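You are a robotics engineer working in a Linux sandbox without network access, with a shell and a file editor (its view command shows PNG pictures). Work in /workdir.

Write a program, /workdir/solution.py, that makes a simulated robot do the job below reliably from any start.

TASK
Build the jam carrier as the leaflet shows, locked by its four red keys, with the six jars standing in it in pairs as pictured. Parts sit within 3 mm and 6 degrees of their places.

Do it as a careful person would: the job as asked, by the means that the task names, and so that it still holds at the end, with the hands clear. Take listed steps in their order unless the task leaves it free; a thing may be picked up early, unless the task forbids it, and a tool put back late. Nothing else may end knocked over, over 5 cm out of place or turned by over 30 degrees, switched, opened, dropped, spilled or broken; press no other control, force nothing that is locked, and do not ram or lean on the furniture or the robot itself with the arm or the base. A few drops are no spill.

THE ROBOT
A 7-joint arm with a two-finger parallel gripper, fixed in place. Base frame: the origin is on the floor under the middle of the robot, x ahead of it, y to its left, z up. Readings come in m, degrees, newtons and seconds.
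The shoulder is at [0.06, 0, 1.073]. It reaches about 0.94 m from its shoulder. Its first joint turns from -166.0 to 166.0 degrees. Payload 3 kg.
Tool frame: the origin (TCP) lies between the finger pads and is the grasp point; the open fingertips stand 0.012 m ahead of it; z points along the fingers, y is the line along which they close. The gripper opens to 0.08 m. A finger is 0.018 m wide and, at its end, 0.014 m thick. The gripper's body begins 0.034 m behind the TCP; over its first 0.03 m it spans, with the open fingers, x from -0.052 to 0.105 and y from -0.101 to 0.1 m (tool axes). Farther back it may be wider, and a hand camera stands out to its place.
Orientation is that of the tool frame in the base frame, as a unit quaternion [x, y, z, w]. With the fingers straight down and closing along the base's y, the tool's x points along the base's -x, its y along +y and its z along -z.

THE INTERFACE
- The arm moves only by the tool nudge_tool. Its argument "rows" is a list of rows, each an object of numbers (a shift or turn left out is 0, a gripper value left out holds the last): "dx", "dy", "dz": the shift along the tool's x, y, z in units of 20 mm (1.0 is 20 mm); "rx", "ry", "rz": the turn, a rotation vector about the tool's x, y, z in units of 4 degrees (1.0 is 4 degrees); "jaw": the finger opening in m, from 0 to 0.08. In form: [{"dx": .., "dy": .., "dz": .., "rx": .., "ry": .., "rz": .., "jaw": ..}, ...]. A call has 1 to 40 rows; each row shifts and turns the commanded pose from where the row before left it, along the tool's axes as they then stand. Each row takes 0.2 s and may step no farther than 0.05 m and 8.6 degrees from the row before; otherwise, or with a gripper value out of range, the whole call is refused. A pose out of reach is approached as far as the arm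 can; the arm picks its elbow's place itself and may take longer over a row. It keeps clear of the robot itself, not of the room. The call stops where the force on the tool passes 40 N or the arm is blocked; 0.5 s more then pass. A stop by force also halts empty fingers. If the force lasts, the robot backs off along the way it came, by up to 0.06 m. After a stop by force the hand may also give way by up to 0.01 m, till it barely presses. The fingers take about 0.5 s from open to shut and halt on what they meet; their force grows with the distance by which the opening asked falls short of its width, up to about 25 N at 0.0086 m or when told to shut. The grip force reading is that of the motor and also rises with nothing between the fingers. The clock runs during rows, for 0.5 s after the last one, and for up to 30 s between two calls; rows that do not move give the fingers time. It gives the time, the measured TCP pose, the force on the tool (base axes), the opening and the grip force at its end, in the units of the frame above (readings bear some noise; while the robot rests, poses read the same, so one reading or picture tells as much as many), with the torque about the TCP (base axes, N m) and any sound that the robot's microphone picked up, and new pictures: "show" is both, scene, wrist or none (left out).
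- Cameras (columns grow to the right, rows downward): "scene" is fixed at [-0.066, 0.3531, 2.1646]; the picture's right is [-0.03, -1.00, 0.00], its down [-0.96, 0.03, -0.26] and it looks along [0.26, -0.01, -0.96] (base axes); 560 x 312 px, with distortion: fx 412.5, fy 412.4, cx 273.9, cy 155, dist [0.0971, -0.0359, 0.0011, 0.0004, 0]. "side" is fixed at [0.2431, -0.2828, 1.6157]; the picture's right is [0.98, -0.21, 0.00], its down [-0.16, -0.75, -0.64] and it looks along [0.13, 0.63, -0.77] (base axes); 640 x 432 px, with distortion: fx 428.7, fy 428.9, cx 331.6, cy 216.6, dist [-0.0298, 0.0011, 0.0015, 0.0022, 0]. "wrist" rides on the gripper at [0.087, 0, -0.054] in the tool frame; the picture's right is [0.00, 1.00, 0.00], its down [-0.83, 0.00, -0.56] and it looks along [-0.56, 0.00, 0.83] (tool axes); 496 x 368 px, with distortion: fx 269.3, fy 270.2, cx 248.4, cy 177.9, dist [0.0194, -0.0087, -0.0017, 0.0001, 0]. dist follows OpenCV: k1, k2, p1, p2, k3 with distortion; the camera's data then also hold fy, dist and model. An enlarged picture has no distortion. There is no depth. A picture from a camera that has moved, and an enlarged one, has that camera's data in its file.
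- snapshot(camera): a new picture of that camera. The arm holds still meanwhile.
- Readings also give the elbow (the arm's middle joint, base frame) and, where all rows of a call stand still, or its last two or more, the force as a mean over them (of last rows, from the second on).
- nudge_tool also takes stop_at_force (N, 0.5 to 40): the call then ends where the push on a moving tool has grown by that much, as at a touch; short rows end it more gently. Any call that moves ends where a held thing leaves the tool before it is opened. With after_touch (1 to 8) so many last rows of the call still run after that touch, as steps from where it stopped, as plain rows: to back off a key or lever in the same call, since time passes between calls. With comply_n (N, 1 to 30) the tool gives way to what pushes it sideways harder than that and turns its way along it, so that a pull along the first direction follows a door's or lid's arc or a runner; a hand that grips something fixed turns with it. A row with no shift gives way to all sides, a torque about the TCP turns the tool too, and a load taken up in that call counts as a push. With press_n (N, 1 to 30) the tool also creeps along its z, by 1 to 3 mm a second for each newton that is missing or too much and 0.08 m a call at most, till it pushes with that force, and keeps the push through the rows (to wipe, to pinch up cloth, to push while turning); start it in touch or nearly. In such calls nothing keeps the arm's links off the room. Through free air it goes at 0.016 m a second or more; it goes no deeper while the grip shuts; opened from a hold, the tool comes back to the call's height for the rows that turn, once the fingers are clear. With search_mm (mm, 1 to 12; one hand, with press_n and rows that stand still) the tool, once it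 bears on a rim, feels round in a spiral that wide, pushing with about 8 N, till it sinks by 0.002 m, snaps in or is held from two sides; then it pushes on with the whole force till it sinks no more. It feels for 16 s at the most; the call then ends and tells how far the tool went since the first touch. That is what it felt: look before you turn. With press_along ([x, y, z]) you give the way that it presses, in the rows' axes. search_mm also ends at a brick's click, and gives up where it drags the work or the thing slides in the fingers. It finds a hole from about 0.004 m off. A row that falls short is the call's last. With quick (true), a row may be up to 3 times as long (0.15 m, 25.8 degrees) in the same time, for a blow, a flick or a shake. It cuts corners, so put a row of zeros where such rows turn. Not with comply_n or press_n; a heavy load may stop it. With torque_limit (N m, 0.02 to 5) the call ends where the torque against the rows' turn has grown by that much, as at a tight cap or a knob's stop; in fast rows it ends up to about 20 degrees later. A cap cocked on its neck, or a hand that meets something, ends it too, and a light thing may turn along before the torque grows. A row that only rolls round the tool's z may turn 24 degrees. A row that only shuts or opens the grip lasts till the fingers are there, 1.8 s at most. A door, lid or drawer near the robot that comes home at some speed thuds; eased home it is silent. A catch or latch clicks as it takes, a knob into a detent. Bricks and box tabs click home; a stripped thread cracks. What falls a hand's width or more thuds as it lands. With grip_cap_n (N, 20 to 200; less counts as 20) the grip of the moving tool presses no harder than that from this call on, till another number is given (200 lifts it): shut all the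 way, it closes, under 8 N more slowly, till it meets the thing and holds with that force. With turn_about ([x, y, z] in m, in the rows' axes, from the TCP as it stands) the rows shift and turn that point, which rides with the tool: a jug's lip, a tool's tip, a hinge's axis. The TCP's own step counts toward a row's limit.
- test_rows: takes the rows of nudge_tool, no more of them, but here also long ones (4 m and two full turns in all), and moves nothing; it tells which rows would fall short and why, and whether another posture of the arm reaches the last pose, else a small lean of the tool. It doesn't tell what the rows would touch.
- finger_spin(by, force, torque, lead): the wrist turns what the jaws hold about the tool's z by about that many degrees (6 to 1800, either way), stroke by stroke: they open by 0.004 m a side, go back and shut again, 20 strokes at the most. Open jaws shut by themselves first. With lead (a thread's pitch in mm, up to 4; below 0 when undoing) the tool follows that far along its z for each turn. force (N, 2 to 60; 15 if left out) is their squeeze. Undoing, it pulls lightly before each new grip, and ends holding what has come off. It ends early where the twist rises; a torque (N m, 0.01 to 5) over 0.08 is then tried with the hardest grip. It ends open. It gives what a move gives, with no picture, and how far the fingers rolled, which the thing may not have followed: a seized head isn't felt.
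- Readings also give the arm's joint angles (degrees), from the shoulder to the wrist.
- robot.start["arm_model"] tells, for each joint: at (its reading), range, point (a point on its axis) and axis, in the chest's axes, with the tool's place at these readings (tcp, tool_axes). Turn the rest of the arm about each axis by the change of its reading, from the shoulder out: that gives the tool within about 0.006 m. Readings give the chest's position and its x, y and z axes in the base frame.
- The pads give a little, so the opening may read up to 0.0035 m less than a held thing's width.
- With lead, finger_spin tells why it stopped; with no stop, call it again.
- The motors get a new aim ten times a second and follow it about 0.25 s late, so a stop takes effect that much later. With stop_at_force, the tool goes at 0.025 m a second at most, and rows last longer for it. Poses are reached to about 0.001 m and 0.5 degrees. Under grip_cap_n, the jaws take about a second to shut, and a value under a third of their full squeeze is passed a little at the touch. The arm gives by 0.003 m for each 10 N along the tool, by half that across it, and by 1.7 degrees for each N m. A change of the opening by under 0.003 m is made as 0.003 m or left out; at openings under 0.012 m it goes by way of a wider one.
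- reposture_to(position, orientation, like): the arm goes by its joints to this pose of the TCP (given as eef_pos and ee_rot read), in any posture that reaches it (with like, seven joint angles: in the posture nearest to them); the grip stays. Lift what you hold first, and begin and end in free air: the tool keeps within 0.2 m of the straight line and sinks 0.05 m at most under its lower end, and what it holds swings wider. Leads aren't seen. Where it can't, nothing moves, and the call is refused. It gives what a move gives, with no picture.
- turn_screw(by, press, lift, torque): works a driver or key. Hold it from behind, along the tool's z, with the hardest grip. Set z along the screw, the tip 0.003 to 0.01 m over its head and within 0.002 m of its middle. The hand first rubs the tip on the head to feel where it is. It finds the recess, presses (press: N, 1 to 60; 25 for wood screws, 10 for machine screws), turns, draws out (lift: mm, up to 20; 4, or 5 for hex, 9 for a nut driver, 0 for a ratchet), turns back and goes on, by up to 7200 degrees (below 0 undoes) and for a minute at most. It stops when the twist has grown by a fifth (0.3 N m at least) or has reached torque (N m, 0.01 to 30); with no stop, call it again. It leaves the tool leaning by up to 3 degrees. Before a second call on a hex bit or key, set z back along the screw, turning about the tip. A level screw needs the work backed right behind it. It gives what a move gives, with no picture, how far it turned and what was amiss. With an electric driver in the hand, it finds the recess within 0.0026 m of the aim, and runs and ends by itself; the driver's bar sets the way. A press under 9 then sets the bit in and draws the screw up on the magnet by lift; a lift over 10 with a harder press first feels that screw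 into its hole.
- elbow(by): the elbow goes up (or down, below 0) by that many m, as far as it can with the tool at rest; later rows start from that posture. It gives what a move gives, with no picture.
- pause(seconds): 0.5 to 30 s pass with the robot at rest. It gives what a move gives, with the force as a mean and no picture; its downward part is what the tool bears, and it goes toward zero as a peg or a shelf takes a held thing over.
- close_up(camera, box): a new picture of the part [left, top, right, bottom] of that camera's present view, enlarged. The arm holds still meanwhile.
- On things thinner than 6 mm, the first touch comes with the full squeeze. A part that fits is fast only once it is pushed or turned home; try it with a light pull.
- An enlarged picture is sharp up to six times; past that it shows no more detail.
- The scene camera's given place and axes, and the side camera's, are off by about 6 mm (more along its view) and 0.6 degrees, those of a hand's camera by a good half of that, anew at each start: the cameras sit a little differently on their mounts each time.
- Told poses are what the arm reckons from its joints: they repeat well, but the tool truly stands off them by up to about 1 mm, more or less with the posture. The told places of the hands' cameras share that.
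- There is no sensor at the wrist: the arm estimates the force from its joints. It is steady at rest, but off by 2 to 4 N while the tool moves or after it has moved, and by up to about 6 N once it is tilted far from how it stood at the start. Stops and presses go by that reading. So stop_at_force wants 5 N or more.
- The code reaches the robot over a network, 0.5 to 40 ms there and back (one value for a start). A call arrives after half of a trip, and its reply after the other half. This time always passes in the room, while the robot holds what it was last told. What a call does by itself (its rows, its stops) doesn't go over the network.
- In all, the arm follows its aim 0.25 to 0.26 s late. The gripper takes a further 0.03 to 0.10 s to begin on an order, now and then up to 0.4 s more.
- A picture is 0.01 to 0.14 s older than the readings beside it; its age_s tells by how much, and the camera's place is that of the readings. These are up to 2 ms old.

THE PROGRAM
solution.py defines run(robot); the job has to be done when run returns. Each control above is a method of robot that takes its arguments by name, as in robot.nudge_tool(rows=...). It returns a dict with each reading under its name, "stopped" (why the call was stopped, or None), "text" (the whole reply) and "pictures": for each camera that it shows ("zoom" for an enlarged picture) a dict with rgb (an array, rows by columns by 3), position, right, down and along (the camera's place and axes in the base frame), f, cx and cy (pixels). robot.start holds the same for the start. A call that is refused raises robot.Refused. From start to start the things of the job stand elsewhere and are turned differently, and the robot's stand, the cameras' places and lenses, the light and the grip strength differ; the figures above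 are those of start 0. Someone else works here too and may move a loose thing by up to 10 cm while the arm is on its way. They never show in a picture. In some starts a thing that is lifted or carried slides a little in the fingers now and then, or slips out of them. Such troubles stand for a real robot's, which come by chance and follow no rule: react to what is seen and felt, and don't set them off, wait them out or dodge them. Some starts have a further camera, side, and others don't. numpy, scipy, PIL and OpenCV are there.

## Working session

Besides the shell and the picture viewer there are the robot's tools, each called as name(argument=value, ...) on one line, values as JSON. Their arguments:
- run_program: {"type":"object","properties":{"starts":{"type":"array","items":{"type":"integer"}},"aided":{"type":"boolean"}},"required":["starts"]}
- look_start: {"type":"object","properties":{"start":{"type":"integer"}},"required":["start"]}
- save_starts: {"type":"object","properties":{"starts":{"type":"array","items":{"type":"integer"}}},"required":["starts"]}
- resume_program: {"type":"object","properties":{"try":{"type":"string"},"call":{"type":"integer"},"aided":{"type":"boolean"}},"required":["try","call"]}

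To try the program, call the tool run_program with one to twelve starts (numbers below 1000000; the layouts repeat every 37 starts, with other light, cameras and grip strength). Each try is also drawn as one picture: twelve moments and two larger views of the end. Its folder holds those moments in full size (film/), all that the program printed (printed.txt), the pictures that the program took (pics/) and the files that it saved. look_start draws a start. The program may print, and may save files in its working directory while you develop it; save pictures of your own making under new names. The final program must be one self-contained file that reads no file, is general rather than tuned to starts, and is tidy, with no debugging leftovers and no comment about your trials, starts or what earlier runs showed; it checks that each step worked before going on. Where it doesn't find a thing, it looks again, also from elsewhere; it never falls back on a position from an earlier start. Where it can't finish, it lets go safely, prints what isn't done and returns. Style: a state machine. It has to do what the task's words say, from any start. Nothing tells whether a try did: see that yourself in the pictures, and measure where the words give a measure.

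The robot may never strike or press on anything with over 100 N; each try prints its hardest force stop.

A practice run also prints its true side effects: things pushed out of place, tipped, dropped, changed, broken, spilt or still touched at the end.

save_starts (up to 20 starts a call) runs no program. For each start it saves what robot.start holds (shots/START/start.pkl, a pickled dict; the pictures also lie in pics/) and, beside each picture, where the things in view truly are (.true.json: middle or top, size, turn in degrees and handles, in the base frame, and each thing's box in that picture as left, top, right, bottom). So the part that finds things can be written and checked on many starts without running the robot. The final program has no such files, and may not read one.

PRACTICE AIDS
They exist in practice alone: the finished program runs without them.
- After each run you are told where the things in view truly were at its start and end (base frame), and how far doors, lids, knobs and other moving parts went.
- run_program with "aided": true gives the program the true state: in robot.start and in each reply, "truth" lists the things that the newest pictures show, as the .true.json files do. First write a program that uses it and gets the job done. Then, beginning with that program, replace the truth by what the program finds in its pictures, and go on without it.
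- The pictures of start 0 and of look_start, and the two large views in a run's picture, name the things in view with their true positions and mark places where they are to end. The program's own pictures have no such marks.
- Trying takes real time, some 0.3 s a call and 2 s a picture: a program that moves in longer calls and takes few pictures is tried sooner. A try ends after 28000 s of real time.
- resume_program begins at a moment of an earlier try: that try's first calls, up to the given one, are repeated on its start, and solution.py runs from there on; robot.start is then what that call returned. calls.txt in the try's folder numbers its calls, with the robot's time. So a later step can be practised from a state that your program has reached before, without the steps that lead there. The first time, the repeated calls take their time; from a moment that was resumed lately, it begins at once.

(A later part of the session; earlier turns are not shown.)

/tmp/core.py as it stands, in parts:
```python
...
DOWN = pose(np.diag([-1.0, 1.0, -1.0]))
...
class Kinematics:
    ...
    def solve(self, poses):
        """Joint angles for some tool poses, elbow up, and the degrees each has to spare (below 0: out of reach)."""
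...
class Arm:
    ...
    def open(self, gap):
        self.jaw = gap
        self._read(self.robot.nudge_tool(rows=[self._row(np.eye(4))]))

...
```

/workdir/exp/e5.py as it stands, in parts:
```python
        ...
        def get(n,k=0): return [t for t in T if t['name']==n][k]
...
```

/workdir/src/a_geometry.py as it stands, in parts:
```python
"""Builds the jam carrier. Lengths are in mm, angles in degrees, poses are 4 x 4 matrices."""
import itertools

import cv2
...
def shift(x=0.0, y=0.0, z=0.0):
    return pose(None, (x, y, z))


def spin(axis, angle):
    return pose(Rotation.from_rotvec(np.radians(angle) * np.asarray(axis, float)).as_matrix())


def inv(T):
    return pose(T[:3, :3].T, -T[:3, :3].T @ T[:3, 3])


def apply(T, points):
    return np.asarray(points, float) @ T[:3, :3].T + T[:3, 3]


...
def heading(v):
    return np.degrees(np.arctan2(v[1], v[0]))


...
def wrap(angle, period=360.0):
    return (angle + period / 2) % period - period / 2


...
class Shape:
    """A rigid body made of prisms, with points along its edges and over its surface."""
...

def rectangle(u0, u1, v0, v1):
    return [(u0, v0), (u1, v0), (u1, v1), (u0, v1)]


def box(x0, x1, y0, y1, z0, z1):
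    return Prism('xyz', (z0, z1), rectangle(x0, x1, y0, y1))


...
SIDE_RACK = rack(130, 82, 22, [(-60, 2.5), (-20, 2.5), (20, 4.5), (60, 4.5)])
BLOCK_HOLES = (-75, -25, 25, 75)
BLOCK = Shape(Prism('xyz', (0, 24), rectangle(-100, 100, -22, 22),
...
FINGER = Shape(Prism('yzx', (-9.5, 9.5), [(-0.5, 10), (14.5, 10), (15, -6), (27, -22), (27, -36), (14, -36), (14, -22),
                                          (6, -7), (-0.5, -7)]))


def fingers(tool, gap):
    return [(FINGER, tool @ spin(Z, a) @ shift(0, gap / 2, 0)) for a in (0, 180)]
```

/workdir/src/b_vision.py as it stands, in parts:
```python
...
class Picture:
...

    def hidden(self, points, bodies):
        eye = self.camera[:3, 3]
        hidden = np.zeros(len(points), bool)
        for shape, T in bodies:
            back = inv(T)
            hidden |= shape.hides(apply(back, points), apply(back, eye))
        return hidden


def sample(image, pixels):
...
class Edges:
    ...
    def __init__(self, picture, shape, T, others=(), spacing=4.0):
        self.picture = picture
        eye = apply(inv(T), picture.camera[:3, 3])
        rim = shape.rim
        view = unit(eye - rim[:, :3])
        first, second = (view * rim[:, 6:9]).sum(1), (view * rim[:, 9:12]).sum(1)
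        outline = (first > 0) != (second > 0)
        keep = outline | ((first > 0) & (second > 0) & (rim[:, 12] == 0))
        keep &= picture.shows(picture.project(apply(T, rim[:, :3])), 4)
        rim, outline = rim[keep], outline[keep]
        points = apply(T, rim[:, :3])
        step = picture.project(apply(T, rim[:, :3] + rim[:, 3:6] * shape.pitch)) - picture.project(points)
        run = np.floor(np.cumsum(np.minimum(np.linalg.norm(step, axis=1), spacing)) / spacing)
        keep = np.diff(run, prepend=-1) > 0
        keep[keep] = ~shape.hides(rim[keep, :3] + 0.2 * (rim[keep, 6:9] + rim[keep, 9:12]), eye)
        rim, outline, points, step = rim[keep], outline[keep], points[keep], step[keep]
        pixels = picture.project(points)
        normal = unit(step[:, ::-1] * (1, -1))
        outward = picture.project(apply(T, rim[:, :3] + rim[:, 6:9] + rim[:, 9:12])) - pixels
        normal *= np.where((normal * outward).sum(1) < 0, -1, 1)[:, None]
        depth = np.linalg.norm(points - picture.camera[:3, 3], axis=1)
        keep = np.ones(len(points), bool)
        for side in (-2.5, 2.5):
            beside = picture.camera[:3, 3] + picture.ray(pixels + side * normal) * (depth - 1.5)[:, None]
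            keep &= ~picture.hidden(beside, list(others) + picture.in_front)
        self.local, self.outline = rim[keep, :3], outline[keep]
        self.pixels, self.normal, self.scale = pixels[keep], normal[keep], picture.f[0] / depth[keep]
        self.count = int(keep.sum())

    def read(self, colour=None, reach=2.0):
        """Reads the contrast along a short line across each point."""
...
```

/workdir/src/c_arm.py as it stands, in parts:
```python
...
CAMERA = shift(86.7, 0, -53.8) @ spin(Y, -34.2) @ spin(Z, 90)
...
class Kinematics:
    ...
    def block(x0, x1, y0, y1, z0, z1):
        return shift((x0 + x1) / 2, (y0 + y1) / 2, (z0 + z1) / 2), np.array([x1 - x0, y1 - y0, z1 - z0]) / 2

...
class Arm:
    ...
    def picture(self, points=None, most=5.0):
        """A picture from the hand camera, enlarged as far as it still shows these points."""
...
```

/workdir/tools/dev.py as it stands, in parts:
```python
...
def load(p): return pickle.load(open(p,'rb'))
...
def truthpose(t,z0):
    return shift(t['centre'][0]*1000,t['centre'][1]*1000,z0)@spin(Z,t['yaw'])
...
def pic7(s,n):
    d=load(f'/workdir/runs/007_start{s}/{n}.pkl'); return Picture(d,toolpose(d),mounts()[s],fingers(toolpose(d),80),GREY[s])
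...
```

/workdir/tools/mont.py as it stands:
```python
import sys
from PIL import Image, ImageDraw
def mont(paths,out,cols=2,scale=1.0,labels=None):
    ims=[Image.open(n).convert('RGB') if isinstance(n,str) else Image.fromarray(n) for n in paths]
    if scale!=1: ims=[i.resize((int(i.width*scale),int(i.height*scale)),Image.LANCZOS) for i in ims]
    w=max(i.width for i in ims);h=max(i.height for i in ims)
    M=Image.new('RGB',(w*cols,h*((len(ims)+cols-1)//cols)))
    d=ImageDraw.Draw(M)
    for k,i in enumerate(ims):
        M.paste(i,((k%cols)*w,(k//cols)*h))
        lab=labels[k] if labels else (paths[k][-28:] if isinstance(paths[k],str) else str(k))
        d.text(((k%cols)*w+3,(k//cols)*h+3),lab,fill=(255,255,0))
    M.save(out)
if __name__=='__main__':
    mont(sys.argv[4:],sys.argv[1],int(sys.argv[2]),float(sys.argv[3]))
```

```bash
cd /workdir && cat src/c_arm.py && cat tools/dev.py
```

```text
# ---------------------------------------------------------------- the arm

DOWN = pose(np.diag([-1.0, 1.0, -1.0]))
CAMERA = shift(86.7, 0, -53.8) @ spin(Y, -34.2) @ spin(Z, 90)


class Trouble(Exception):
    """A step has not gone as it should."""


class Kinematics:
    def __init__(self, start):
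        model = start['arm_model']
        chest = pose(np.array(start['chest axes']).T, np.array(start['chest position']) * 1000)
        self.at, self.range = np.array(model['at']), np.array(model['range'])
        self.points = apply(chest, np.array(model['point']) * 1000)
        self.axes = unit(np.array(model['axis']) @ chest[:3, :3].T)
        self.tool = chest @ pose(Rotation.from_matrix(np.array(model['tool_axes']).T).as_matrix(), np.array(model['tcp']) * 1000)
        self.shoulder = self.points[0]

    def forward(self, q):
        """For rows of joint angles: the tool's poses, and the points and axes of the joints."""
        turns = Rotation.from_rotvec((np.radians(q - self.at)[..., None] * self.axes).reshape(-1, 3))
        links = np.tile(np.eye(4), (len(q), 7, 1, 1))
        links[..., :3, :3] = turns.as_matrix().reshape(len(q), 7, 3, 3)
        links[..., :3, 3] = self.points - (links[..., :3, :3] @ self.points[..., None])[..., 0]
        for k in range(1, 7):
            links[:, k] = links[:, k - 1] @ links[:, k]
        points = (links[..., :3, :3] @ self.points[..., None])[..., 0] + links[..., :3, 3]
        return links[:, 6] @ self.tool, points, (links[..., :3, :3] @ self.axes[..., None])[..., 0]

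    def solve(self, poses):
        """Joint angles for some tool poses, elbow up, and the degrees each has to spare (below 0: out of reach)."""
        poses = np.array(poses)
        wrist = poses[:, :3, 3] - 200 * poses[:, :3, 2] - self.shoulder
        q = np.tile([0.0, 15, 0, 110, 0, 55, 0], (len(poses), 1))
        q[:, 0] = heading(wrist.T)
        twist = self.forward(q)[0][:, :3, :3].transpose(0, 2, 1) @ poses[:, :3, :3]
        roll = np.degrees(np.arctan2(twist[:, 1, 0] - twist[:, 0, 1], twist[:, 0, 0] + twist[:, 1, 1]))
        middle = self.range[6].mean()
        q[:, 6] = middle + wrap(roll * np.sign(self.axes[6] @ self.tool[:3, 2]) - middle)
        for _ in range(22):
            tool, points, axes = self.forward(q)
            turn = Rotation.from_matrix(poses[:, :3, :3] @ tool[:, :3, :3].transpose(0, 2, 1)).as_rotvec()
            error = np.c_[(poses - tool)[:, :3, 3] / 300, turn, -np.radians(q[:, 2])]
            J = np.concatenate([np.cross(axes, tool[:, None, :3, 3] - points) / 300, axes,
                                np.broadcast_to(np.eye(7)[2][:, None], (len(q), 7, 1))], 2)
            step = np.degrees(np.linalg.solve(J @ J.transpose(0, 2, 1) + 1e-3 * np.eye(7), J @ error[..., None])[..., 0])
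            q += step * np.minimum(1, 25 / np.abs(step).max(1, keepdims=True).clip(1e-9))
            q[:, 3] = q[:, 3].clip(28, 179)
        q[:, 6] = middle + wrap(q[:, 6] - middle)
        spare = np.minimum(q - self.range[:, 0], self.range[:, 1] - q).min(1)
        spare = np.minimum(spare, q[:, 3] - 30)
        return q, np.where(np.abs(error[:, :6]).max(1) < 0.003, spare, -1.0)


def hand_blocks(gap):
    """The hand as boxes: each is a frame and half sizes, in the tool's frame."""
    def block(x0, x1, y0, y1, z0, z1):
        return shift((x0 + x1) / 2, (y0 + y1) / 2, (z0 + z1) / 2), np.array([x1 - x0, y1 - y0, z1 - z0]) / 2

    blocks = [block(-21, 21, -102, 102, -50, -34), block(-30, 30, -102, 102, -102, -50),
              block(-52, -28, -19, 19, -87, -45), block(-45, 45, -45, 45, -240, -102), block(-35, 35, 0, 95, -175, -110),
              (CAMERA, np.array([14.0, 14.0, 14.0])), (shift(56, 0, -79) @ spin(Y, -22), np.array([38.0, 8.0, 8.0]))]
    for turn in (spin(Z, 0), spin(Z, 180)):
        for x, y0, y1, z0, z1 in ((9, 0, 14, -7, 12), (10.5, 6, 21, -16, -7), (10.5, 11, 27, -34, -16)):
            frame, half = block(-x, x, gap / 2 + y0, gap / 2 + y1, z0, z1)
            blocks.append((turn @ frame, half))
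    return blocks


def box_distance(points, half):
    d = np.abs(points) - half
    return np.linalg.norm(d.clip(0), axis=-1) + d.max(-1).clip(None, 0)


class Obstacles:
    """The table and the things on it, to be kept clear of."""
    FAR = 30.0

    def __init__(self, things, table):
        self.table = table
        points = np.vstack([apply(t.pose, t.shape.cloud) for t in things] + [[(0, 0, -1e4)]])
        self.points = points[(points[:, 2] > table + 4) | (points[:, 2] < 0)].astype(np.float32)

    def clearance(self, tool, gap, load=None):
        """How near the hand, and a load given as shape and pose in the hand, comes to anything."""
        blocks = hand_blocks(gap)
        if load is not None:
            shape, within = load
            blocks.append((within @ shift(*shape.middle), (shape.high - shape.low) / 2))
        frames, halves = tool @ np.array([b[0] for b in blocks]), np.array([b[1] for b in blocks])
        extents = (np.abs(frames[:, :3, :3]) @ halves[..., None])[..., 0]
        lows, highs = frames[:, :3, 3] - extents, frames[:, :3, 3] + extents
        least = min(self.FAR, lows[:, 2].min() - self.table)
        points = self._within(self.points, lows.min(0) - least, highs.max(0) + least) if least > 0 else []
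        for frame, half, low, high in zip(frames, halves, lows, highs) if len(points) else ():
            near = self._within(points, low - max(least, 0), high + max(least, 0))
            if len(near):
                least = min(least, box_distance(apply(inv(frame), near), half).min())
        return least

    def arm_clearance(self, joints):
        """How near the wrist and the forearm come to anything."""
        balls = np.vstack([joints[6] + 0 * Z, np.linspace(joints[5], joints[3], 6)[:4]])
        balls = np.vstack([balls[1:], (balls[0] + balls[1]) / 2])
        near = self._within(self.points, balls.min(0) - 100, balls.max(0) + 100)
        least = np.linalg.norm(near[::3, None] - balls, axis=2).min() if len(near) else np.inf
        return min(least, balls[:, 2].min() - self.table) - 70

    @staticmethod
    def _within(points, low, high):
        for k in (2, 0, 1):
            points = points[(points[:, k] > low[k]) & (points[:, k] < high[k])]
        return points


class Arm:
    """Moves the tool through poses and takes pictures."""

    def __init__(self, robot):
        self.robot = robot
        self.kinematics = Kinematics(robot.start)
        self.mount, self.grey = CAMERA, (0.0, 0.0)
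        self._read(robot.start)
        self.aim, self.drift, self.jaw = self.tool, 0.5, self.gap

    def _read(self, reply):
        self.tool = pose(Rotation.from_quat(reply['ee_rot']).as_matrix(), np.array(reply['eef_pos']) * 1000)
        self.joints, self.gap = np.array(reply['joint angles']), reply['finger_gap'] * 1000
        self.force, self.stopped = np.array(reply['wrist_force']), reply['stopped']
        return reply

    def _row(self, step):
        row = dict(zip(('dx', 'dy', 'dz', 'rx', 'ry', 'rz'), (six_of(step) / (20, 20, 20, 4, 4, 4)).tolist()))
        return dict(row, jaw=float(np.clip(self.jaw, 0, 80)) / 1000)

    def move(self, *poses, speed=200.0, feel=None, free=True):
        """Goes straight from pose to pose; tells whether it got to the end.

        With `feel` it stops at a push of so many newtons. `free` says that nothing should bear on the tool.
        """
        path = [self.aim]
        for goal in poses:
            start = path[-1]
            distance, angle = apart(start, goal)
            count = int(max(distance / speed, angle / min(38.0, 0.5 * speed + 3)) * 5) + 1
            path += [between(start, goal, (k + 1) / count) for k in range(count)]
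        options = {} if feel is None else dict(stop_at_force=float(feel))
        for first in range(0, len(path) - 1, 40):
            part = path[first:first + 41]
            self._read(self.robot.nudge_tool(rows=[self._row(inv(a) @ b) for a, b in zip(part, part[1:])], **options))
            self.aim = part[-1]
            distance, angle = apart(self.aim, self.tool)
            if self.stopped or distance > 12 or angle > 5:
                self.aim, self.drift = self.tool, 0.5
                return False
        if free:
            trust = 1.0 if apart(self.aim, self.tool)[0] > 2.5 else self.drift ** 2 / (self.drift ** 2 + 0.3 ** 2)
            self.aim = between(self.aim, self.tool, trust)
            self.drift = 0.3 if trust == 1.0 else max(self.drift * np.sqrt(1 - trust), 0.13)
        return True

    def repose(self, goal, joints):
        """Goes to a pose by the joints, which also puts the elbow back in its place."""
        try:
            self._read(self.robot.reposture_to(position=(goal[:3, 3] / 1000).tolist(), like=joints.tolist(),
                                               orientation=Rotation.from_matrix(goal[:3, :3]).as_quat().tolist()))
        except self.robot.Refused:
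            return False
        self.aim, self.drift = self.tool, 0.5
        return not self.stopped

    def open(self, gap):
        self.jaw = gap
        self._read(self.robot.nudge_tool(rows=[self._row(np.eye(4))]))

    def picture(self, points=None, most=5.0):
        """A picture from the hand camera, enlarged as far as it still shows these points."""
        whole = self.robot.start['pictures']['wrist']
        size = np.array(whole['rgb'].shape[1::-1])
        data = None
        if points is not None:
            seen = apply(inv(self.tool @ self.mount), points)
            pixels = np.clip(seen[:, :2] / seen[:, 2:].clip(1) * whole['f'] + (whole['cx'], whole['cy']), 0, size)
            share = max(np.max((np.ptp(pixels, axis=0) + 16) / size), 1 / most)
            if share < 0.8:
                corner = np.clip((pixels.min(0) + pixels.max(0) - share * size) / 2, 0, size - share * size)
                window = np.r_[corner, corner + share * size].tolist()
                data = self._read(self.robot.close_up(camera='wrist', box=window))['pictures']['zoom']
        if data is None:
            data = self._read(self.robot.snapshot(camera='wrist'))['pictures']['wrist']
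        return Picture(data, self.tool, self.mount, fingers(self.tool, self.gap), self.grey)
import glob,pickle,sys,os,time
import numpy as np
_src=''.join(open(f).read() for f in sorted(glob.glob('/workdir/src/*.py')))
open('/tmp/core.py','w').write(_src)
sys.path.insert(0,'/tmp'); sys.path.insert(0,'/workdir/tools')
from core import *
import core
from mont import mont
np.set_printoptions(precision=2,suppress=True,linewidth=200)
STARTS=[1,2,3,4,5,6,8,11,13,16,17,19]
def load(p): return pickle.load(open(p,'rb'))
def campose(d):
    return pose(Rotation.from_matrix(np.c_[d['right'],d['down'],d['along']]).as_matrix(),np.array(d['position'])*1000)
def toolpose(d): return pose(d['R'],np.array(d['eef'])*1000)
def overlay(pic,bodies,scale=2,others=(),col=(0,255,255)):
    im=cv2.resize(np.clip(pic.rgb,0,255).astype(np.uint8),None,fx=scale,fy=scale,interpolation=cv2.INTER_CUBIC)
    for shape,T in bodies:
        e=Edges(pic,shape,T,[o for o in others if o[1] is not T],spacing=3.0)
        for p,o in zip(e.pixels,e.outline):
            cv2.circle(im,tuple(((p+0.5)*scale*16-8).astype(int)),10,col if o else (255,0,255),-1,cv2.LINE_AA,4)
    return im
def truthpose(t,z0):
    return shift(t['centre'][0]*1000,t['centre'][1]*1000,z0)@spin(Z,t['yaw'])
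_a=np.radians(34.22); NOM=pose(np.array([[0,1,0],[-np.cos(_a),0,-np.sin(_a)],[-np.sin(_a),0,np.cos(_a)]]).T,(86.7,0,-53.8))
def mounts(): return load('/workdir/exp/mounts.pkl')
def pic7(s,n):
    d=load(f'/workdir/runs/007_start{s}/{n}.pkl'); return Picture(d,toolpose(d),mounts()[s],fingers(toolpose(d),80),GREY[s])
def truth7(s,name,z0=740):
    return [truthpose(t,z0) for t in load(f'/workdir/runs/007_start{s}/truth.pkl') if t['name']==name]
def rectify(p,T,ur,vr,s=4,grid=10):
    u=np.arange(ur[0]*s,ur[1]*s)/s; v=np.arange(vr[1]*s,vr[0]*s,-1)/s
    P=apply(T,np.stack(np.broadcast_arrays(u[None,:],v[:,None],0.),-1))
    px=p.project(P); im=np.clip(sample(p.rgb,px)*p.shows(px,0)[...,None],0,255).astype(np.uint8).copy()
    if grid:
        for a in np.arange(np.ceil(ur[0]/grid)*grid,ur[1],grid):
            for b in np.arange(np.ceil(vr[0]/grid)*grid,vr[1],grid):
                cv2.circle(im,(int((a-ur[0])*s),int((vr[1]-b)*s)),2 if a%(5*grid)==0 and b%(5*grid)==0 else 0,(255,0,0) if a==0 or b==0 else (0,255,255),-1)
    return im
GREY={1:(-.05,.08),2:(.02,-.04),3:(.03,-.01),4:(0,.06),5:(-.01,.03),6:(-.02,.04),8:(-.06,.06),11:(-.02,0),13:(.01,-.04),16:(-.03,.03),17:(-.02,.03),19:(.05,-.02)}
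```

View /workdir/start0/pics/000_side.png

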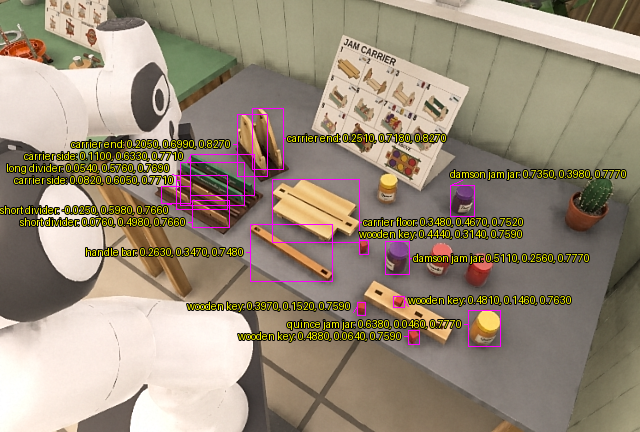

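```bash
cd /workdir && cat /tmp/t4.py; echo ------; cat /tmp/t11.py; echo ------; cat /tmp/t12.py; echo -----; cat exp/lib0.py; cat exp/e5.py; cat tools/mont.py
```

```text
import sys; sys.path.insert(0,'/workdir/tools'); sys.path.insert(0,'/tmp')
from dev import *
a=np.radians(34.22); NOM=pose(np.array([[0,1,0],[-np.cos(a),0,-np.sin(a)],[-np.sin(a),0,np.cos(a)]]).T,(86.7,0,-53.8))
def pads(y=49.4,z0=-5.7,z1=9.4,x0=-9):
    S=Shape(box(x0,9,40,y,z0,z1),box(x0,9,-y,-40,z0,z1),step=3.0)
    r=S.rim; S.rim=r[(np.abs(r[:,1])>42)&(np.abs(r[:,3])<.5)&~((np.abs(r[:,4])>.9)&(r[:,0]>8)&(r[:,2]<0))]
    return S
def calib(ds,F,PADS,zs=10,wp=3.0):
    pics=[Picture(d,toolpose(d),NOM) for d in ds]
    obs=[]
    for p in pics:
        f=Fit(FLOOR,F,[p],[5,5,6,1,1,1]); e=Edges(p,FLOOR,f.pose).read()
        found,m=e.match(np.zeros(e.count),0.5); obs.append((e,found,m,0))
    p=Picture(dict(ds[0],rgb=np.median([d['rgb'] for d in ds],0)),np.eye(4),NOM)
    f=Fit(PADS,p.told,[p],[4,4,4,.3,.3,.3]); e=Edges(p,PADS,f.pose,spacing=2).read()
    found,m=e.match(np.zeros(e.count),0.5); obs.append((e,found,m*wp,1))
    sl=np.array([4,4,6,.4,.4,.4, 20,20,zs,.01,.01,10])
    def res(x):
        out=[]
        for e,found,m,k in obs:
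            e.picture.camera=e.picture.told@NOM@motion(x[:6])
            out.append((e.predicted(e.picture.told if k else F@motion(x[6:12]))-found)*np.sqrt(m))
        return np.concatenate(out+[x/sl])
    x=np.zeros(12)
    for i in range(4):
        r,J=slopes(lambda d:res(x+d),12); x=x-np.linalg.lstsq(J,r,rcond=None)[0]
    r=res(x)
    return x,np.sqrt(np.mean(r**2)),obs,f
def data(s):
    T=load(f'runs/007_start{s}/truth.pkl'); F=truthpose([t for t in T if t['name']=='carrier floor'][0],740)
    return [load(f) for f in sorted(glob.glob(f'runs/007_start{s}/fl?.pkl'))+[f'runs/007_start{s}/sv1.pkl']],F
if __name__=='__main__':
  P=pads(*eval(sys.argv[1])); ims=[]; G=[]
  for s in STARTS:
    ds,F=data(s)
    x,r,obs,f=calib(ds,F,P,zs=float(sys.argv[2]),wp=float(sys.argv[3]))
    e,found,m,k=obs[-1]; rr=(found-e.predicted(e.picture.told))/e.scale; L=e.local
    g=[]
    for sel in (L[:,2]>P.high[2]-.01,(L[:,0]>8.99)&(np.abs(L[:,1])>P.high[1]-.01),(L[:,2]<P.low[2]+.01)&(np.abs(L[:,1])>P.high[1]-.01),L[:,0]<P.low[0]+.01):
        g+=[np.average(rr[sel&(L[:,1]*k>0)],weights=m[sel&(L[:,1]*k>0)]+1e-9) if (sel&(L[:,1]*k>0)).any() else np.nan for k in(-1,1)]
    G.append(g); print(s,x[:6],x[[6,7,8,11]],round(r,3),round(f.support,2),np.array(g))
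  print(np.nanmean(G,0),np.nanmedian(G,0))
------
import sys; sys.path.insert(0,'/workdir/tools')
from dev import *
ims=[]; W={}
PLATE=Shape(box(-130,130,-82,82,0,15),step=12)
for s in eval(sys.argv[1]):
    pics=[pic7(s,n) for n in ('sv0','sv1','sv2','fl0','fl3','er0') if os.path.exists(f'runs/007_start{s}/{n}.pkl')]
    d=unit((pics[1].camera[:3,3]-(60,0,0))*(1,1,0)); mid=np.array([60,0,740])+d*600
    known=[]; line=''; t=time.time(); w={}
    def go(name,shape,col,period=180,m=mid,rad=650,keep=True):
        global line
        f=Search(pics,col,known,m,rad).best(shape,period=period,most=2)
        if not f: line+=f' {name} NONE'; return
        line+=f' {name} '+'/'.join('%.2f'%x.merit for x in f[:2])
        if keep: known.append((shape,f[0].pose,col))
        w.setdefault(name,[]).append(f[0].pose)
        return f[0].pose
    go('floor',FLOOR,'wood'); 
    R=go('plate',PLATE,'brown',keep=False); S=go('sides',RACKED_SIDES,'green',m=R[:3,3],rad=120)
    S=min([S,S@shift(0,80)@spin(Z,180)],key=lambda T:np.linalg.norm(T[:3,3]-R[:3,3])); known.append((SIDE_RACK,S,'wood')); w['srack']=[S]
    go('ends',RACKED_ENDS,'wood'); known.append((END_RACK,known[-1][1],'wood'))
    for c in ('red','yellow','purple'): go(c,JAR,c,1);go(c,JAR,c,1)
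    go('block',BLOCK,'wood'); go('bar',BAR,'wood'); go('leaf',LEAFLET,'paper',360,mid+d*300,320)
    print(s,line,round(time.time()-t,1)); W[s]=w
    ims+=[overlay(p,[k[:2] for k in known],1) for p in pics[1:2]]
mont(ims,'pics/m.png',4)
pickle.dump(W,open('/workdir/exp/W.pkl','wb'))
------
import sys; sys.path.insert(0,'/workdir/tools')
from dev import *
W=load('exp/W.pkl'); ims=[]
SH=dict(floor=(FLOOR,(230,200,120)),srack=(SIDE_RACK,(120,70,40)),ends=(END_RACK,(170,110,60)),red=(JAR,(220,40,40)),yellow=(JAR,(230,220,40)),purple=(JAR,(150,60,200)),block=(BLOCK,(200,170,120)),bar=(BAR,(255,140,30)),leaf=(LEAFLET,(230,230,230)))
for s,w in W.items():
    a=heading(w['leaf'][0][:3,3]-(60,0,0)); V=spin(Z,90-a)@shift(-60,0,0)
    im=np.full((350,500,3),60,np.uint8); k=0.4
    def px(P): P=apply(V,P); return np.c_[250+P[:,0]*k,350-(P[:,1]-150)*k].astype(np.int32)
    for r in (400,500,600,700,800): cv2.circle(im,(250,410),int(r*k),(100,100,100))
    for n,Ts in w.items():
        if n in SH:
            for T in Ts: cv2.fillPoly(im,[cv2.convexHull(px(apply(T,SH[n][0].corners))) if n!='floor' else px(apply(T,np.c_[FLOOR_OUTLINE,np.zeros(16)]))],SH[n][1])
    for T in truth7(s,'wooden key'): cv2.circle(im,tuple(px(T[None,:3,3])[0]),4,(255,0,0),-1)
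    ims.append(im)
mont(ims,'pics/m.png',4,labels=[str(s) for s in W])
-----
import numpy as np, pickle, time, os
from scipy.spatial.transform import Rotation as Rot
from PIL import Image
R0=np.diag([-1.,1.,-1.])
def Rz(a): return Rot.from_euler('z',a,degrees=True).as_matrix()
def Ry(a): return Rot.from_euler('y',a,degrees=True).as_matrix()
def Rx(a): return Rot.from_euler('x',a,degrees=True).as_matrix()
def down(yaw): return Rz(yaw)@R0
CAMP=np.array([0.087,0,-0.054]); _a=np.radians(34.0)
CAMR=np.array([[0,1,0],[-np.cos(_a),0,-np.sin(_a)],[-np.sin(_a),0,np.cos(_a)]]).T
class Arm:
    def __init__(s,robot):
        s.r=robot; s.upd(robot.start); s.jaw=0.08; s.log=[]
    def upd(s,r):
        s.last=r; s.p=np.array(r['eef_pos']); s.R=Rot.from_quat(r['ee_rot']).as_matrix(); s.q=np.array(r['joint angles']); return r
    def rows(s,p,R,step=0.04,turn=7.0):
        rv=Rot.from_matrix(s.R.T@R).as_rotvec()
        n=max(1,int(np.ceil(max(np.linalg.norm(p-s.p)/step,np.degrees(np.linalg.norm(rv))/turn))))
        out=[]
        for i in range(n):
            Ri=s.R@Rot.from_rotvec(rv*i/n).as_matrix()
            d=Ri.T@(p-s.p)/n/0.02; w=np.degrees(rv)/n/4
            out.append(dict(dx=d[0],dy=d[1],dz=d[2],rx=w[0],ry=w[1],rz=w[2],jaw=s.jaw))
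        return [{k:float(v) for k,v in o.items()} for o in out]
    def go(s,p,R=None,step=0.04,turn=7.0,**kw):
        p=np.array(p,float); R=s.R if R is None else R
        rows=s.rows(p,R,step,turn)
        while rows:
            r=s.upd(s.r.nudge_tool(rows=rows[:40],**kw)); rows=rows[40:]
            if r['stopped']: print('STOP',r['stopped']); break
        e=s.p-p; a=np.degrees(Rot.from_matrix(R.T@s.R).magnitude())
        print('go',np.round(p,4),'err',np.round(e*1000,1),round(a,2),'q',s.q,'F',r['wrist_force'],'t',r['clock'])
        return r
    def grip(s,jaw,**kw):
        s.jaw=jaw
        r=s.upd(s.r.nudge_tool(rows=[dict(jaw=jaw)],**kw)); print('grip',jaw,r['finger_gap'],r['finger_force'],r['wrist_force']); return r
    def view(s,target,dist,az,el):
        a,e=np.radians(az),np.radians(el)
        along=np.array([np.cos(a)*np.cos(e),np.sin(a)*np.cos(e),-np.sin(e)]); right=np.array([np.sin(a),-np.cos(a),0]); dn=np.cross(along,right)
        C=np.c_[-right,-dn,along]
        R=C@CAMR.T
        return np.array(target)-along*dist-R@CAMP,R
    def keep(s,name,pic,r=None):
        d=dict(pic); d['name']=name; d['eef']=s.p.copy(); d['R']=s.R.copy(); d['q']=s.q.copy(); d['gap']=s.last['finger_gap']
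        pickle.dump(d,open(name+'.pkl','wb')); Image.fromarray(pic['rgb']).save(name+'.png'); return d
    def snap(s,name,cam='wrist'):
        r=s.r.snapshot(camera=cam); return s.keep(name,r['pictures'][cam])
    def zoom(s,name,cam,box):
        r=s.r.close_up(camera=cam,box=[float(b) for b in box]); return s.keep(name,r['pictures']['zoom'])
    def zoom_at(s,name,cam,pt,mag):
        c=s.r.start['pictures'][cam]; h,w=c['rgb'].shape[:2]
        if cam=='wrist': P=s.p+s.R@CAMP; C=s.R@CAMR
        else: P=c['position']; C=np.c_[c['right'],c['down'],c['along']]
        v=C.T@(np.array(pt)-P); u=c['f']*v[0]/v[2]+c['cx']; vv=c['f']*v[1]/v[2]+c['cy']
        bw,bh=w/mag/2,h/mag/2
        u=np.clip(u,bw,w-bw); vv=np.clip(vv,bh,h-bh)
        return s.zoom(name,cam,[u-bw,vv-bh,u+bw,vv+bh])
class Kin:
    def __init__(s,st):
        m=st['arm_model']; s.at=np.radians(m['at']); s.lim=np.radians(m['range']); s.c=np.array(st['chest position']); A=np.array(st['chest axes']).T
        s.pt=np.array(m['point'])@A.T+s.c; ax=np.array(m['axis'])@A.T; s.ax=ax/np.linalg.norm(ax,axis=1)[:,None]
        s.tcp=A@np.array(m['tcp'])+s.c; s.R=Rot.from_matrix(A@np.array(m['tool_axes']).T).as_matrix()
    def fk(s,q):
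        R=np.eye(3); t=np.zeros(3); P=[];W=[]
        Q=Rot.from_rotvec(s.ax*(q-s.at)[:,None]).as_matrix()
        for i in range(7):
            P.append(R@s.pt[i]+t); W.append(R@s.ax[i])
            t=t+R@(s.pt[i]-Q[i]@s.pt[i]); R=R@Q[i]
        p=R@s.tcp+t; P=np.array(P); W=np.array(W)
        return p,R@s.R,np.r_[np.cross(W,p-P).T,W.T],P
    def ik(s,p,R,q0=None):
        az=np.arctan2(p[1],p[0]-0.06); best=None
        for q7 in ([-150,-45,60] if q0 is None else [0]):
            q=np.array([az,0.2,0,2.0,0,1.0,np.radians(q7)]) if q0 is None else np.radians(q0)
            for it in range(60):
                a,B,J,_=s.fk(q); e=np.r_[p-a,0.3*Rot.from_matrix(R@B.T).as_rotvec()]; J[3:]*=0.3
                Ji=J.T@np.linalg.inv(J@J.T+1e-4*np.eye(6)); z=np.zeros(7); z[2]=-0.3*q[2]
                dq=Ji@e+(z-Ji@J@z)*(it<45); dq*=min(1,0.4/np.abs(dq).max()); q=np.clip(q+dq,s.lim[:,0]+0.03,s.lim[:,1]-0.03)
            c=np.linalg.norm(e)*1000+abs(q[2])
            if best is None or c<best[0]: best=(c,np.degrees(q),np.linalg.norm(e))
        return best[1],best[2]
def travel(A,p,R):
    K=Kin(A.r.start); q,e=K.ik(np.array(p,float),R)
    try:
        r=A.upd(A.r.reposture_to(position=[float(x) for x in p],orientation=[float(x) for x in Rot.from_matrix(R).as_quat()],like=[float(x) for x in q]))
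    except A.r.Refused as x:
        print('REFUSED',x,q,e); return False
    print('travel',np.round(p,3),'ik',np.round(q),round(e,4),'->',A.q,'err',np.round((A.p-p)*1000,1),'t',r['clock'],r['stopped']); return True
def run(robot):
    A=Arm(robot)
    T=robot.start['truth']; pickle.dump(T,open('truth.pkl','wb'))
    import builtins,io,contextlib
    with contextlib.redirect_stdout(io.StringIO()) as buf:
        def get(n,k=0): return [t for t in T if t['name']==n][k]
        def azof(p): return np.degrees(np.arctan2(p[1],p[0]-0.06))
        c=robot.start['pictures']['scene']; P=np.array(c['position']);a=np.array(c['along']); az0=azof(P+a*(0.74-P[2])/a[2])
        def look(name,X,d,az,el,first=False):
            p,R=A.view(X,d,az,el)
            if travel(A,p,R): A.snap(name)
        for k,da in enumerate([35,0,-35]):
            a=np.radians(az0+da); look(f'sv{k}',[0.06+0.58*np.cos(a),0.58*np.sin(a),0.74],0.53,az0+da,70)
        F=np.array(get('carrier floor')['centre']); a=azof(F)
        for k,(da,el,d) in enumerate([(0,56,0.36),(-75,65,0.36),(0,85,0.30),(75,65,0.36)]):
            look(f'fl{k}',F,d,a+da,el)
        E=(np.array(get('carrier end',0)['centre'])+get('carrier end',1)['centre'])/2
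        look('er0',E,0.36,azof(E),56); look('er1',E,0.36,azof(E)+40,50)
        S=np.array(get('long divider')['centre']); look('sr0',S,0.33,azof(S),62); look('sr1',S,0.33,get('long divider')['yaw']+180,62)
        for k in (1,2):
            K=np.array(get('wooden key',k)['centre']); look(f'key{k}a',K,0.26,azof(K)-35,56); look(f'key{k}b',K,0.26,azof(K)+35,56)
    open('log.txt','w').write(buf.getvalue())
import sys
from PIL import Image, ImageDraw
def mont(paths,out,cols=2,scale=1.0,labels=None):
    ims=[Image.open(n).convert('RGB') if isinstance(n,str) else Image.fromarray(n) for n in paths]
    if scale!=1: ims=[i.resize((int(i.width*scale),int(i.height*scale)),Image.LANCZOS) for i in ims]
    w=max(i.width for i in ims);h=max(i.height for i in ims)
    M=Image.new('RGB',(w*cols,h*((len(ims)+cols-1)//cols)))
    d=ImageDraw.Draw(M)
    for k,i in enumerate(ims):
        M.paste(i,((k%cols)*w,(k//cols)*h))
        lab=labels[k] if labels else (paths[k][-28:] if isinstance(paths[k],str) else str(k))
        d.text(((k%cols)*w+3,(k//cols)*h+3),lab,fill=(255,255,0))
    M.save(out)
if __name__=='__main__':
    mont(sys.argv[4:],sys.argv[1],int(sys.argv[2]),float(sys.argv[3]))
```

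```bash
cd /workdir && cat > /tmp/r1.py <<'E'
import sys; sys.path.insert(0,'/workdir/tools')
from dev import *
import json
for s in range(20):
    st=load(f'shots/{s}/start.pkl'); K=Kinematics(st)
    T={}
    for f in glob.glob(f'shots/{s}/pics/*.true.json'):
        d=json.load(open(f)); d=d if isinstance(d,list) else d.get('things',d)
        for t in d: T[(t['name'],tuple(np.round(t['centre'],3)))]=t
    line=f'{s:2d} '
    for (n,c),t in T.items():
        if n=='carrier end':
            P=truthpose(t,748); r=P[:3,3]-K.shoulder; rel=wrap(t['yaw']-heading(r),180)
            best=None
            for lean in (0,10,20,30,45):
                ps=[P@spin(Z,a)@shift(0,0,153+h)@DOWN@spin(Y,sg*lean) for a in (0,180) for sg in (1,-1) for h in (0,30)]
                sp=K.solve(ps)[1].reshape(4,2).min(1).max()
                if sp>0: best=(lean,round(sp)); break
            line+=f' r{np.hypot(*r[:2]):.0f} rel{rel:.0f} {best};'
    line+='   jars '+' '.join('%.0f'%np.hypot(*(np.array(c)[:2]*1000-K.shoulder[:2])) for (n,c),t in T.items() if 'jar' in n)
    line+='   keys '+' '.join('%.0f'%np.hypot(*(np.array(c)[:2]*1000-K.shoulder[:2])) for (n,c),t in T.items() if 'key' in n)
    line+='   floor '+' '.join('%.0f/%.0f'%(np.hypot(*(np.array(c)[:2]*1000-K.shoulder[:2])),wrap(t['yaw']-heading(np.array(c)*1000-K.shoulder),180)) for (n,c),t in T.items() if 'floor' in n)
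    print(line)
print(K.range, K.points, K.axes, K.tool, K.at)
E
python /tmp/r1.py
```

```text
 0  r714 rel34 (0, 55); r743 rel37 (0, 45);   jars 784 519 580   keys 496 446 370 433   floor 549/77
 1  r728 rel70 (0, 50); r776 rel71 (0, 29);   jars 882 693 746   keys 493 601 528 551   floor 525/87
 2  r701 rel77 (0, 59); r749 rel78 (0, 42);   jars 753 520 699   keys 545 440 484 577   floor 559/-21
 3  r719 rel70 (0, 53); r767 rel71 (0, 34);   jars 754 515 703   keys 469 519 647 745   floor 564/-25
 4  r722 rel69 (0, 52); r769 rel70 (0, 33);   jars 698 585 636   keys 475 463 460 636   floor 695/86
 5  r748 rel73 (0, 43); r796 rel74 (0, 14);   jars 679 659 674   keys 562 425 533 513   floor 616/84
 6  r727 rel72 (0, 50); r775 rel73 (0, 30);   jars 772 550 674   keys 417 480 410 591   floor 541/75
 7  r665 rel67 (0, 68); r711 rel69 (0, 56);   jars 606 471 524   keys 334 371 389 501   floor 450/-86
 8  r677 rel-86 (0, 66); r726 rel-86 (0, 51);   jars 667 523 672   keys 385 518 450 582   floor 599/-8
 9  r795 rel47 (0, 15); r832 rel49 (20, 21);   jars 818 577 647   keys 419 475 542 556   floor 647/54
10  r737 rel52 (0, 47); r776 rel54 (0, 29);   jars 796 580 706   keys 594 447 623 595   floor 641/24
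11  r755 rel71 (0, 40); r802 rel73 (0, 6);   jars 640 455 529   keys 328 344 435 428   floor 515/-26
12  r783 rel67 (0, 25); r830 rel68 (30, 13);   jars 800 637 692   keys 536 610 488 543   floor 666/90
13  r747 rel72 (0, 43); r794 rel73 (0, 16);   jars 689 591 657   keys 547 493 558 625   floor 639/17
14  r721 rel67 (0, 53); r767 rel68 (0, 34);   jars 560 457 642   keys 342 392 476 500   floor 546/42
15  r787 rel66 (0, 22); r833 rel67 (30, 13);   jars 831 626 762   keys 470 545 661 707   floor 624/61
16  r809 rel37 (10, 27); r840 rel40 (20, 22);   jars 834 583 676   keys 513 503 494 602   floor 648/45
17  r820 rel71 (20, 10); r867 rel72 None;   jars 708 534 632   keys 632 535 423 601   floor 605/-5
18  r711 rel85 (0, 56); r761 rel85 (0, 37);   jars 679 537 672   keys 579 449 478 571   floor 609/-2
19  r760 rel-80 (0, 37); r809 rel-80 (10, 3);   jars 795 560 676   keys 434 480 595 602   floor 645/-42
[[-164.  164.]
 [ -99.   99.]
 [-164.  164.]
 [   6.  174.]
 [-164.  164.]
 [ -33.  179.]
 [-209.  119.]] [[  60.     -0.21 1072.9 ]
 [  60.     -0.21 1072.9 ]
 [ -44.6    -4.59 1371.1 ]
 [  33.1    -0.11 1398.4 ]
 [ 397.     19.92 1251.8 ]
 [ 397.     19.92 1251.8 ]
 [ 484.9    24.5  1144.8 ]] [[ 0.    0.    1.  ]
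 [-0.04  1.    0.  ]
 [-0.33 -0.01  0.94]
 [-0.06  1.   -0.01]
 [ 0.83  0.04 -0.56]
 [-0.05  1.   -0.  ]
 [ 0.   -0.   -1.  ]] [[  -1.    -0.     0.   485. ]
 [  -0.     1.    -0.    24.4]
 [  -0.    -0.    -1.  1044.8]
 [   0.     0.     0.     1. ]] [  2.44 -19.34   0.89 143.38   0.26  55.92   2.97]
```

```bash
cd /workdir && python - <<'E'
import re
s=open('src/c_arm.py').read()
s=s.replace("""block(-45, 45, -45, 45, -240, -102), block(-35, 35, 0, 95, -175, -110),
              (CAMERA, np.array([14.0, 14.0, 14.0])), (shift(56, 0, -79) @ spin(Y, -22), np.array([38.0, 8.0, 8.0]))]""",
"""block(-45, 45, -45, 45, -240, -102), block(-35, 35, -95, 0, -175, -110),
              block(-12, 12, 0, 102, -118, -102), (CAMERA @ shift(0, 0, -6), np.array([14.0, 14.0, 16.0])),
              (shift(56, 0, -79) @ spin(Y, -22), np.array([38.0, 8.0, 8.0]))]""")
s=s.replace('''def hand_blocks(gap):
    """The hand as boxes: each is a frame and half sizes, in the tool's frame."""''','''@functools.lru_cache
def hand_blocks(gap):
    """The hand as boxes: their frames in the tool's frame, and their half sizes."""''')
s=s.replace("""            blocks.append((turn @ frame, half))
    return blocks
""","""            blocks.append((turn @ frame, half))
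    return np.array([frame for frame, _ in blocks]), np.array([half for _, half in blocks])
""")
s=s.replace("""        blocks = hand_blocks(gap)
        if load is not None:
            shape, within = load
            blocks.append((within @ shift(*shape.middle), (shape.high - shape.low) / 2))
        frames, halves = tool @ np.array([b[0] for b in blocks]), np.array([b[1] for b in blocks])
""","""        frames, halves = hand_blocks(round(gap))
        if load is not None:
            shape, within = load
            frames = np.vstack([frames, [within @ shift(*shape.middle)]])
            halves = np.vstack([halves, (shape.high - shape.low) / 2])
        frames = tool @ frames
""")
s=s.replace("""        balls = np.vstack([joints[6] + 0 * Z, np.linspace(joints[5], joints[3], 6)[:4]])
        balls = np.vstack([balls[1:], (balls[0] + balls[1]) / 2])
""","""        balls = np.linspace(joints[5], joints[3], 6)[:4]
""")
s=s.replace("""    def __init__(self, things, table):
        self.table = table
        points = np.vstack([apply(t.pose, t.shape.cloud) for t in things] + [[(0, 0, -1e4)]])
        self.points = points[(points[:, 2] > table + 4) | (points[:, 2] < 0)].astype(np.float32)
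""","""    def __init__(self, bodies, table):
        self.table = table
        points = np.vstack([np.empty((0, 3))] + [apply(T, shape.cloud) for shape, T in bodies])
        self.points = points[points[:, 2] > table + 4].astype(np.float32)
""")
open('src/c_arm.py','w').write(s)
s=open('src/a_geometry.py').read()
s=s.replace("import itertools\n","import copy\nimport functools\nimport itertools\n")
s=s.replace('''def rectangle(u0''','''class Group:
    """Shapes at fixed poses, to be looked at as one."""
    pitch = 1.0

    def __init__(self, bodies):
        self.bodies = bodies
        self.corners = np.vstack([apply(T, shape.corners) for shape, T in bodies])
        self.middle = (self.corners.min(0) + self.corners.max(0)) / 2
        self.radius = np.linalg.norm(np.ptp(self.corners, axis=0)) / 2
        self.rim = np.vstack([np.c_[apply(T, shape.rim[:, :3]), shape.rim[:, 3:12] @ np.kron(np.eye(3), T[:3, :3].T),
                                    shape.rim[:, 12]] for shape, T in bodies])

    def hides(self, points, eye):
        return hidden_by(self.bodies, points, eye)


def hidden_by(bodies, points, eye):
    hidden = np.zeros(len(points), bool)
    for shape, T in bodies:
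        back = inv(T)
        hidden |= shape.hides(apply(back, points), apply(back, eye))
    return hidden


def rectangle(u0''',1)
s=s.replace('''def fingers(tool, gap):''','''PADS = Shape(box(-9, 9, 40, 49.35, -5.6, 9.25), box(-9, 9, -49.35, -40, -5.6, 9.25), step=3.0)
PADS.rim = PADS.rim[(np.abs(PADS.rim[:, 1]) > 42) & (np.abs(PADS.rim[:, 3]) < 0.5)
                    & ~((np.abs(PADS.rim[:, 4]) > 0.9) & (PADS.rim[:, 0] > 8) & (PADS.rim[:, 2] < 0))]


def fingers(tool, gap):''')
s=s.replace("(6, -7), (-0.5, -7)]))\n\n\nPADS","(6, -7), (-0.5, -7)]))\nPADS")
s=s.replace("BLOCK_HOLES = ","RACK_PLATE = Shape(box(-130, 130, -82, 82, 0, 15), step=12.0)\nBLOCK_HOLES = ")
open('src/a_geometry.py','w').write(s)
s=open('src/b_vision.py').read()
s=s.replace('''
    def hidden(self, points, bodies):
        eye = self.camera[:3, 3]
        hidden = np.zeros(len(points), bool)
        for shape, T in bodies:
            back = inv(T)
            hidden |= shape.hides(apply(back, points), apply(back, eye))
        return hidden
''','')
s=s.replace("keep &= ~picture.hidden(beside, list(others) + picture.in_front)","keep &= ~hidden_by(list(others) + picture.in_front, beside, picture.camera[:3, 3])")
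open('src/b_vision.py','w').write(s)
E
python - <<'E'
import sys; sys.path.insert(0,'/workdir/tools')
from dev import *
ims=[]
for s,n in ((13,'sv1'),(2,'key1a'),(2,'key2a'),(11,'key1a'),(4,'key2b'),(3,'sr0')):
    ims.append(pic7(s,n).rgb.clip(0,255).astype(np.uint8)[::-1,::-1].copy())
mont(ims,'/workdir/pics/m.png',3)
st=load('/workdir/shots/0/start.pkl'); print({k:(v if k not in('pictures','arm_model','text') else '') for k,v in st.items()})
E
```

```text
{'stopped': None, 'text': '', 'clock': 0.0, 'eef_pos': [0.0625, 0.3807, 1.0509], 'ee_rot': [0.003, 1.0, 0.002, -0.004], 'wrist_force': [0.0, 0.0, 0.0], 'ft_torque': [0.0, 0.0, 0.0], 'finger_gap': 0.0801, 'finger_force': 0.1, 'joint angles': [72.2, -29.6, 16.6, 150.1, 9.9, 58.7, 81.8], 'elbow': [0.0109, -0.076, 1.3868], 'chest position': [0.0, -0.0001, 1.0731], 'chest axes': [[1.0, -0.0002, 0.0], [0.0002, 1.0, 0.0], [0.0, 0.0, 1.0]], 'pictures': '', 'arm_model': ''}
```

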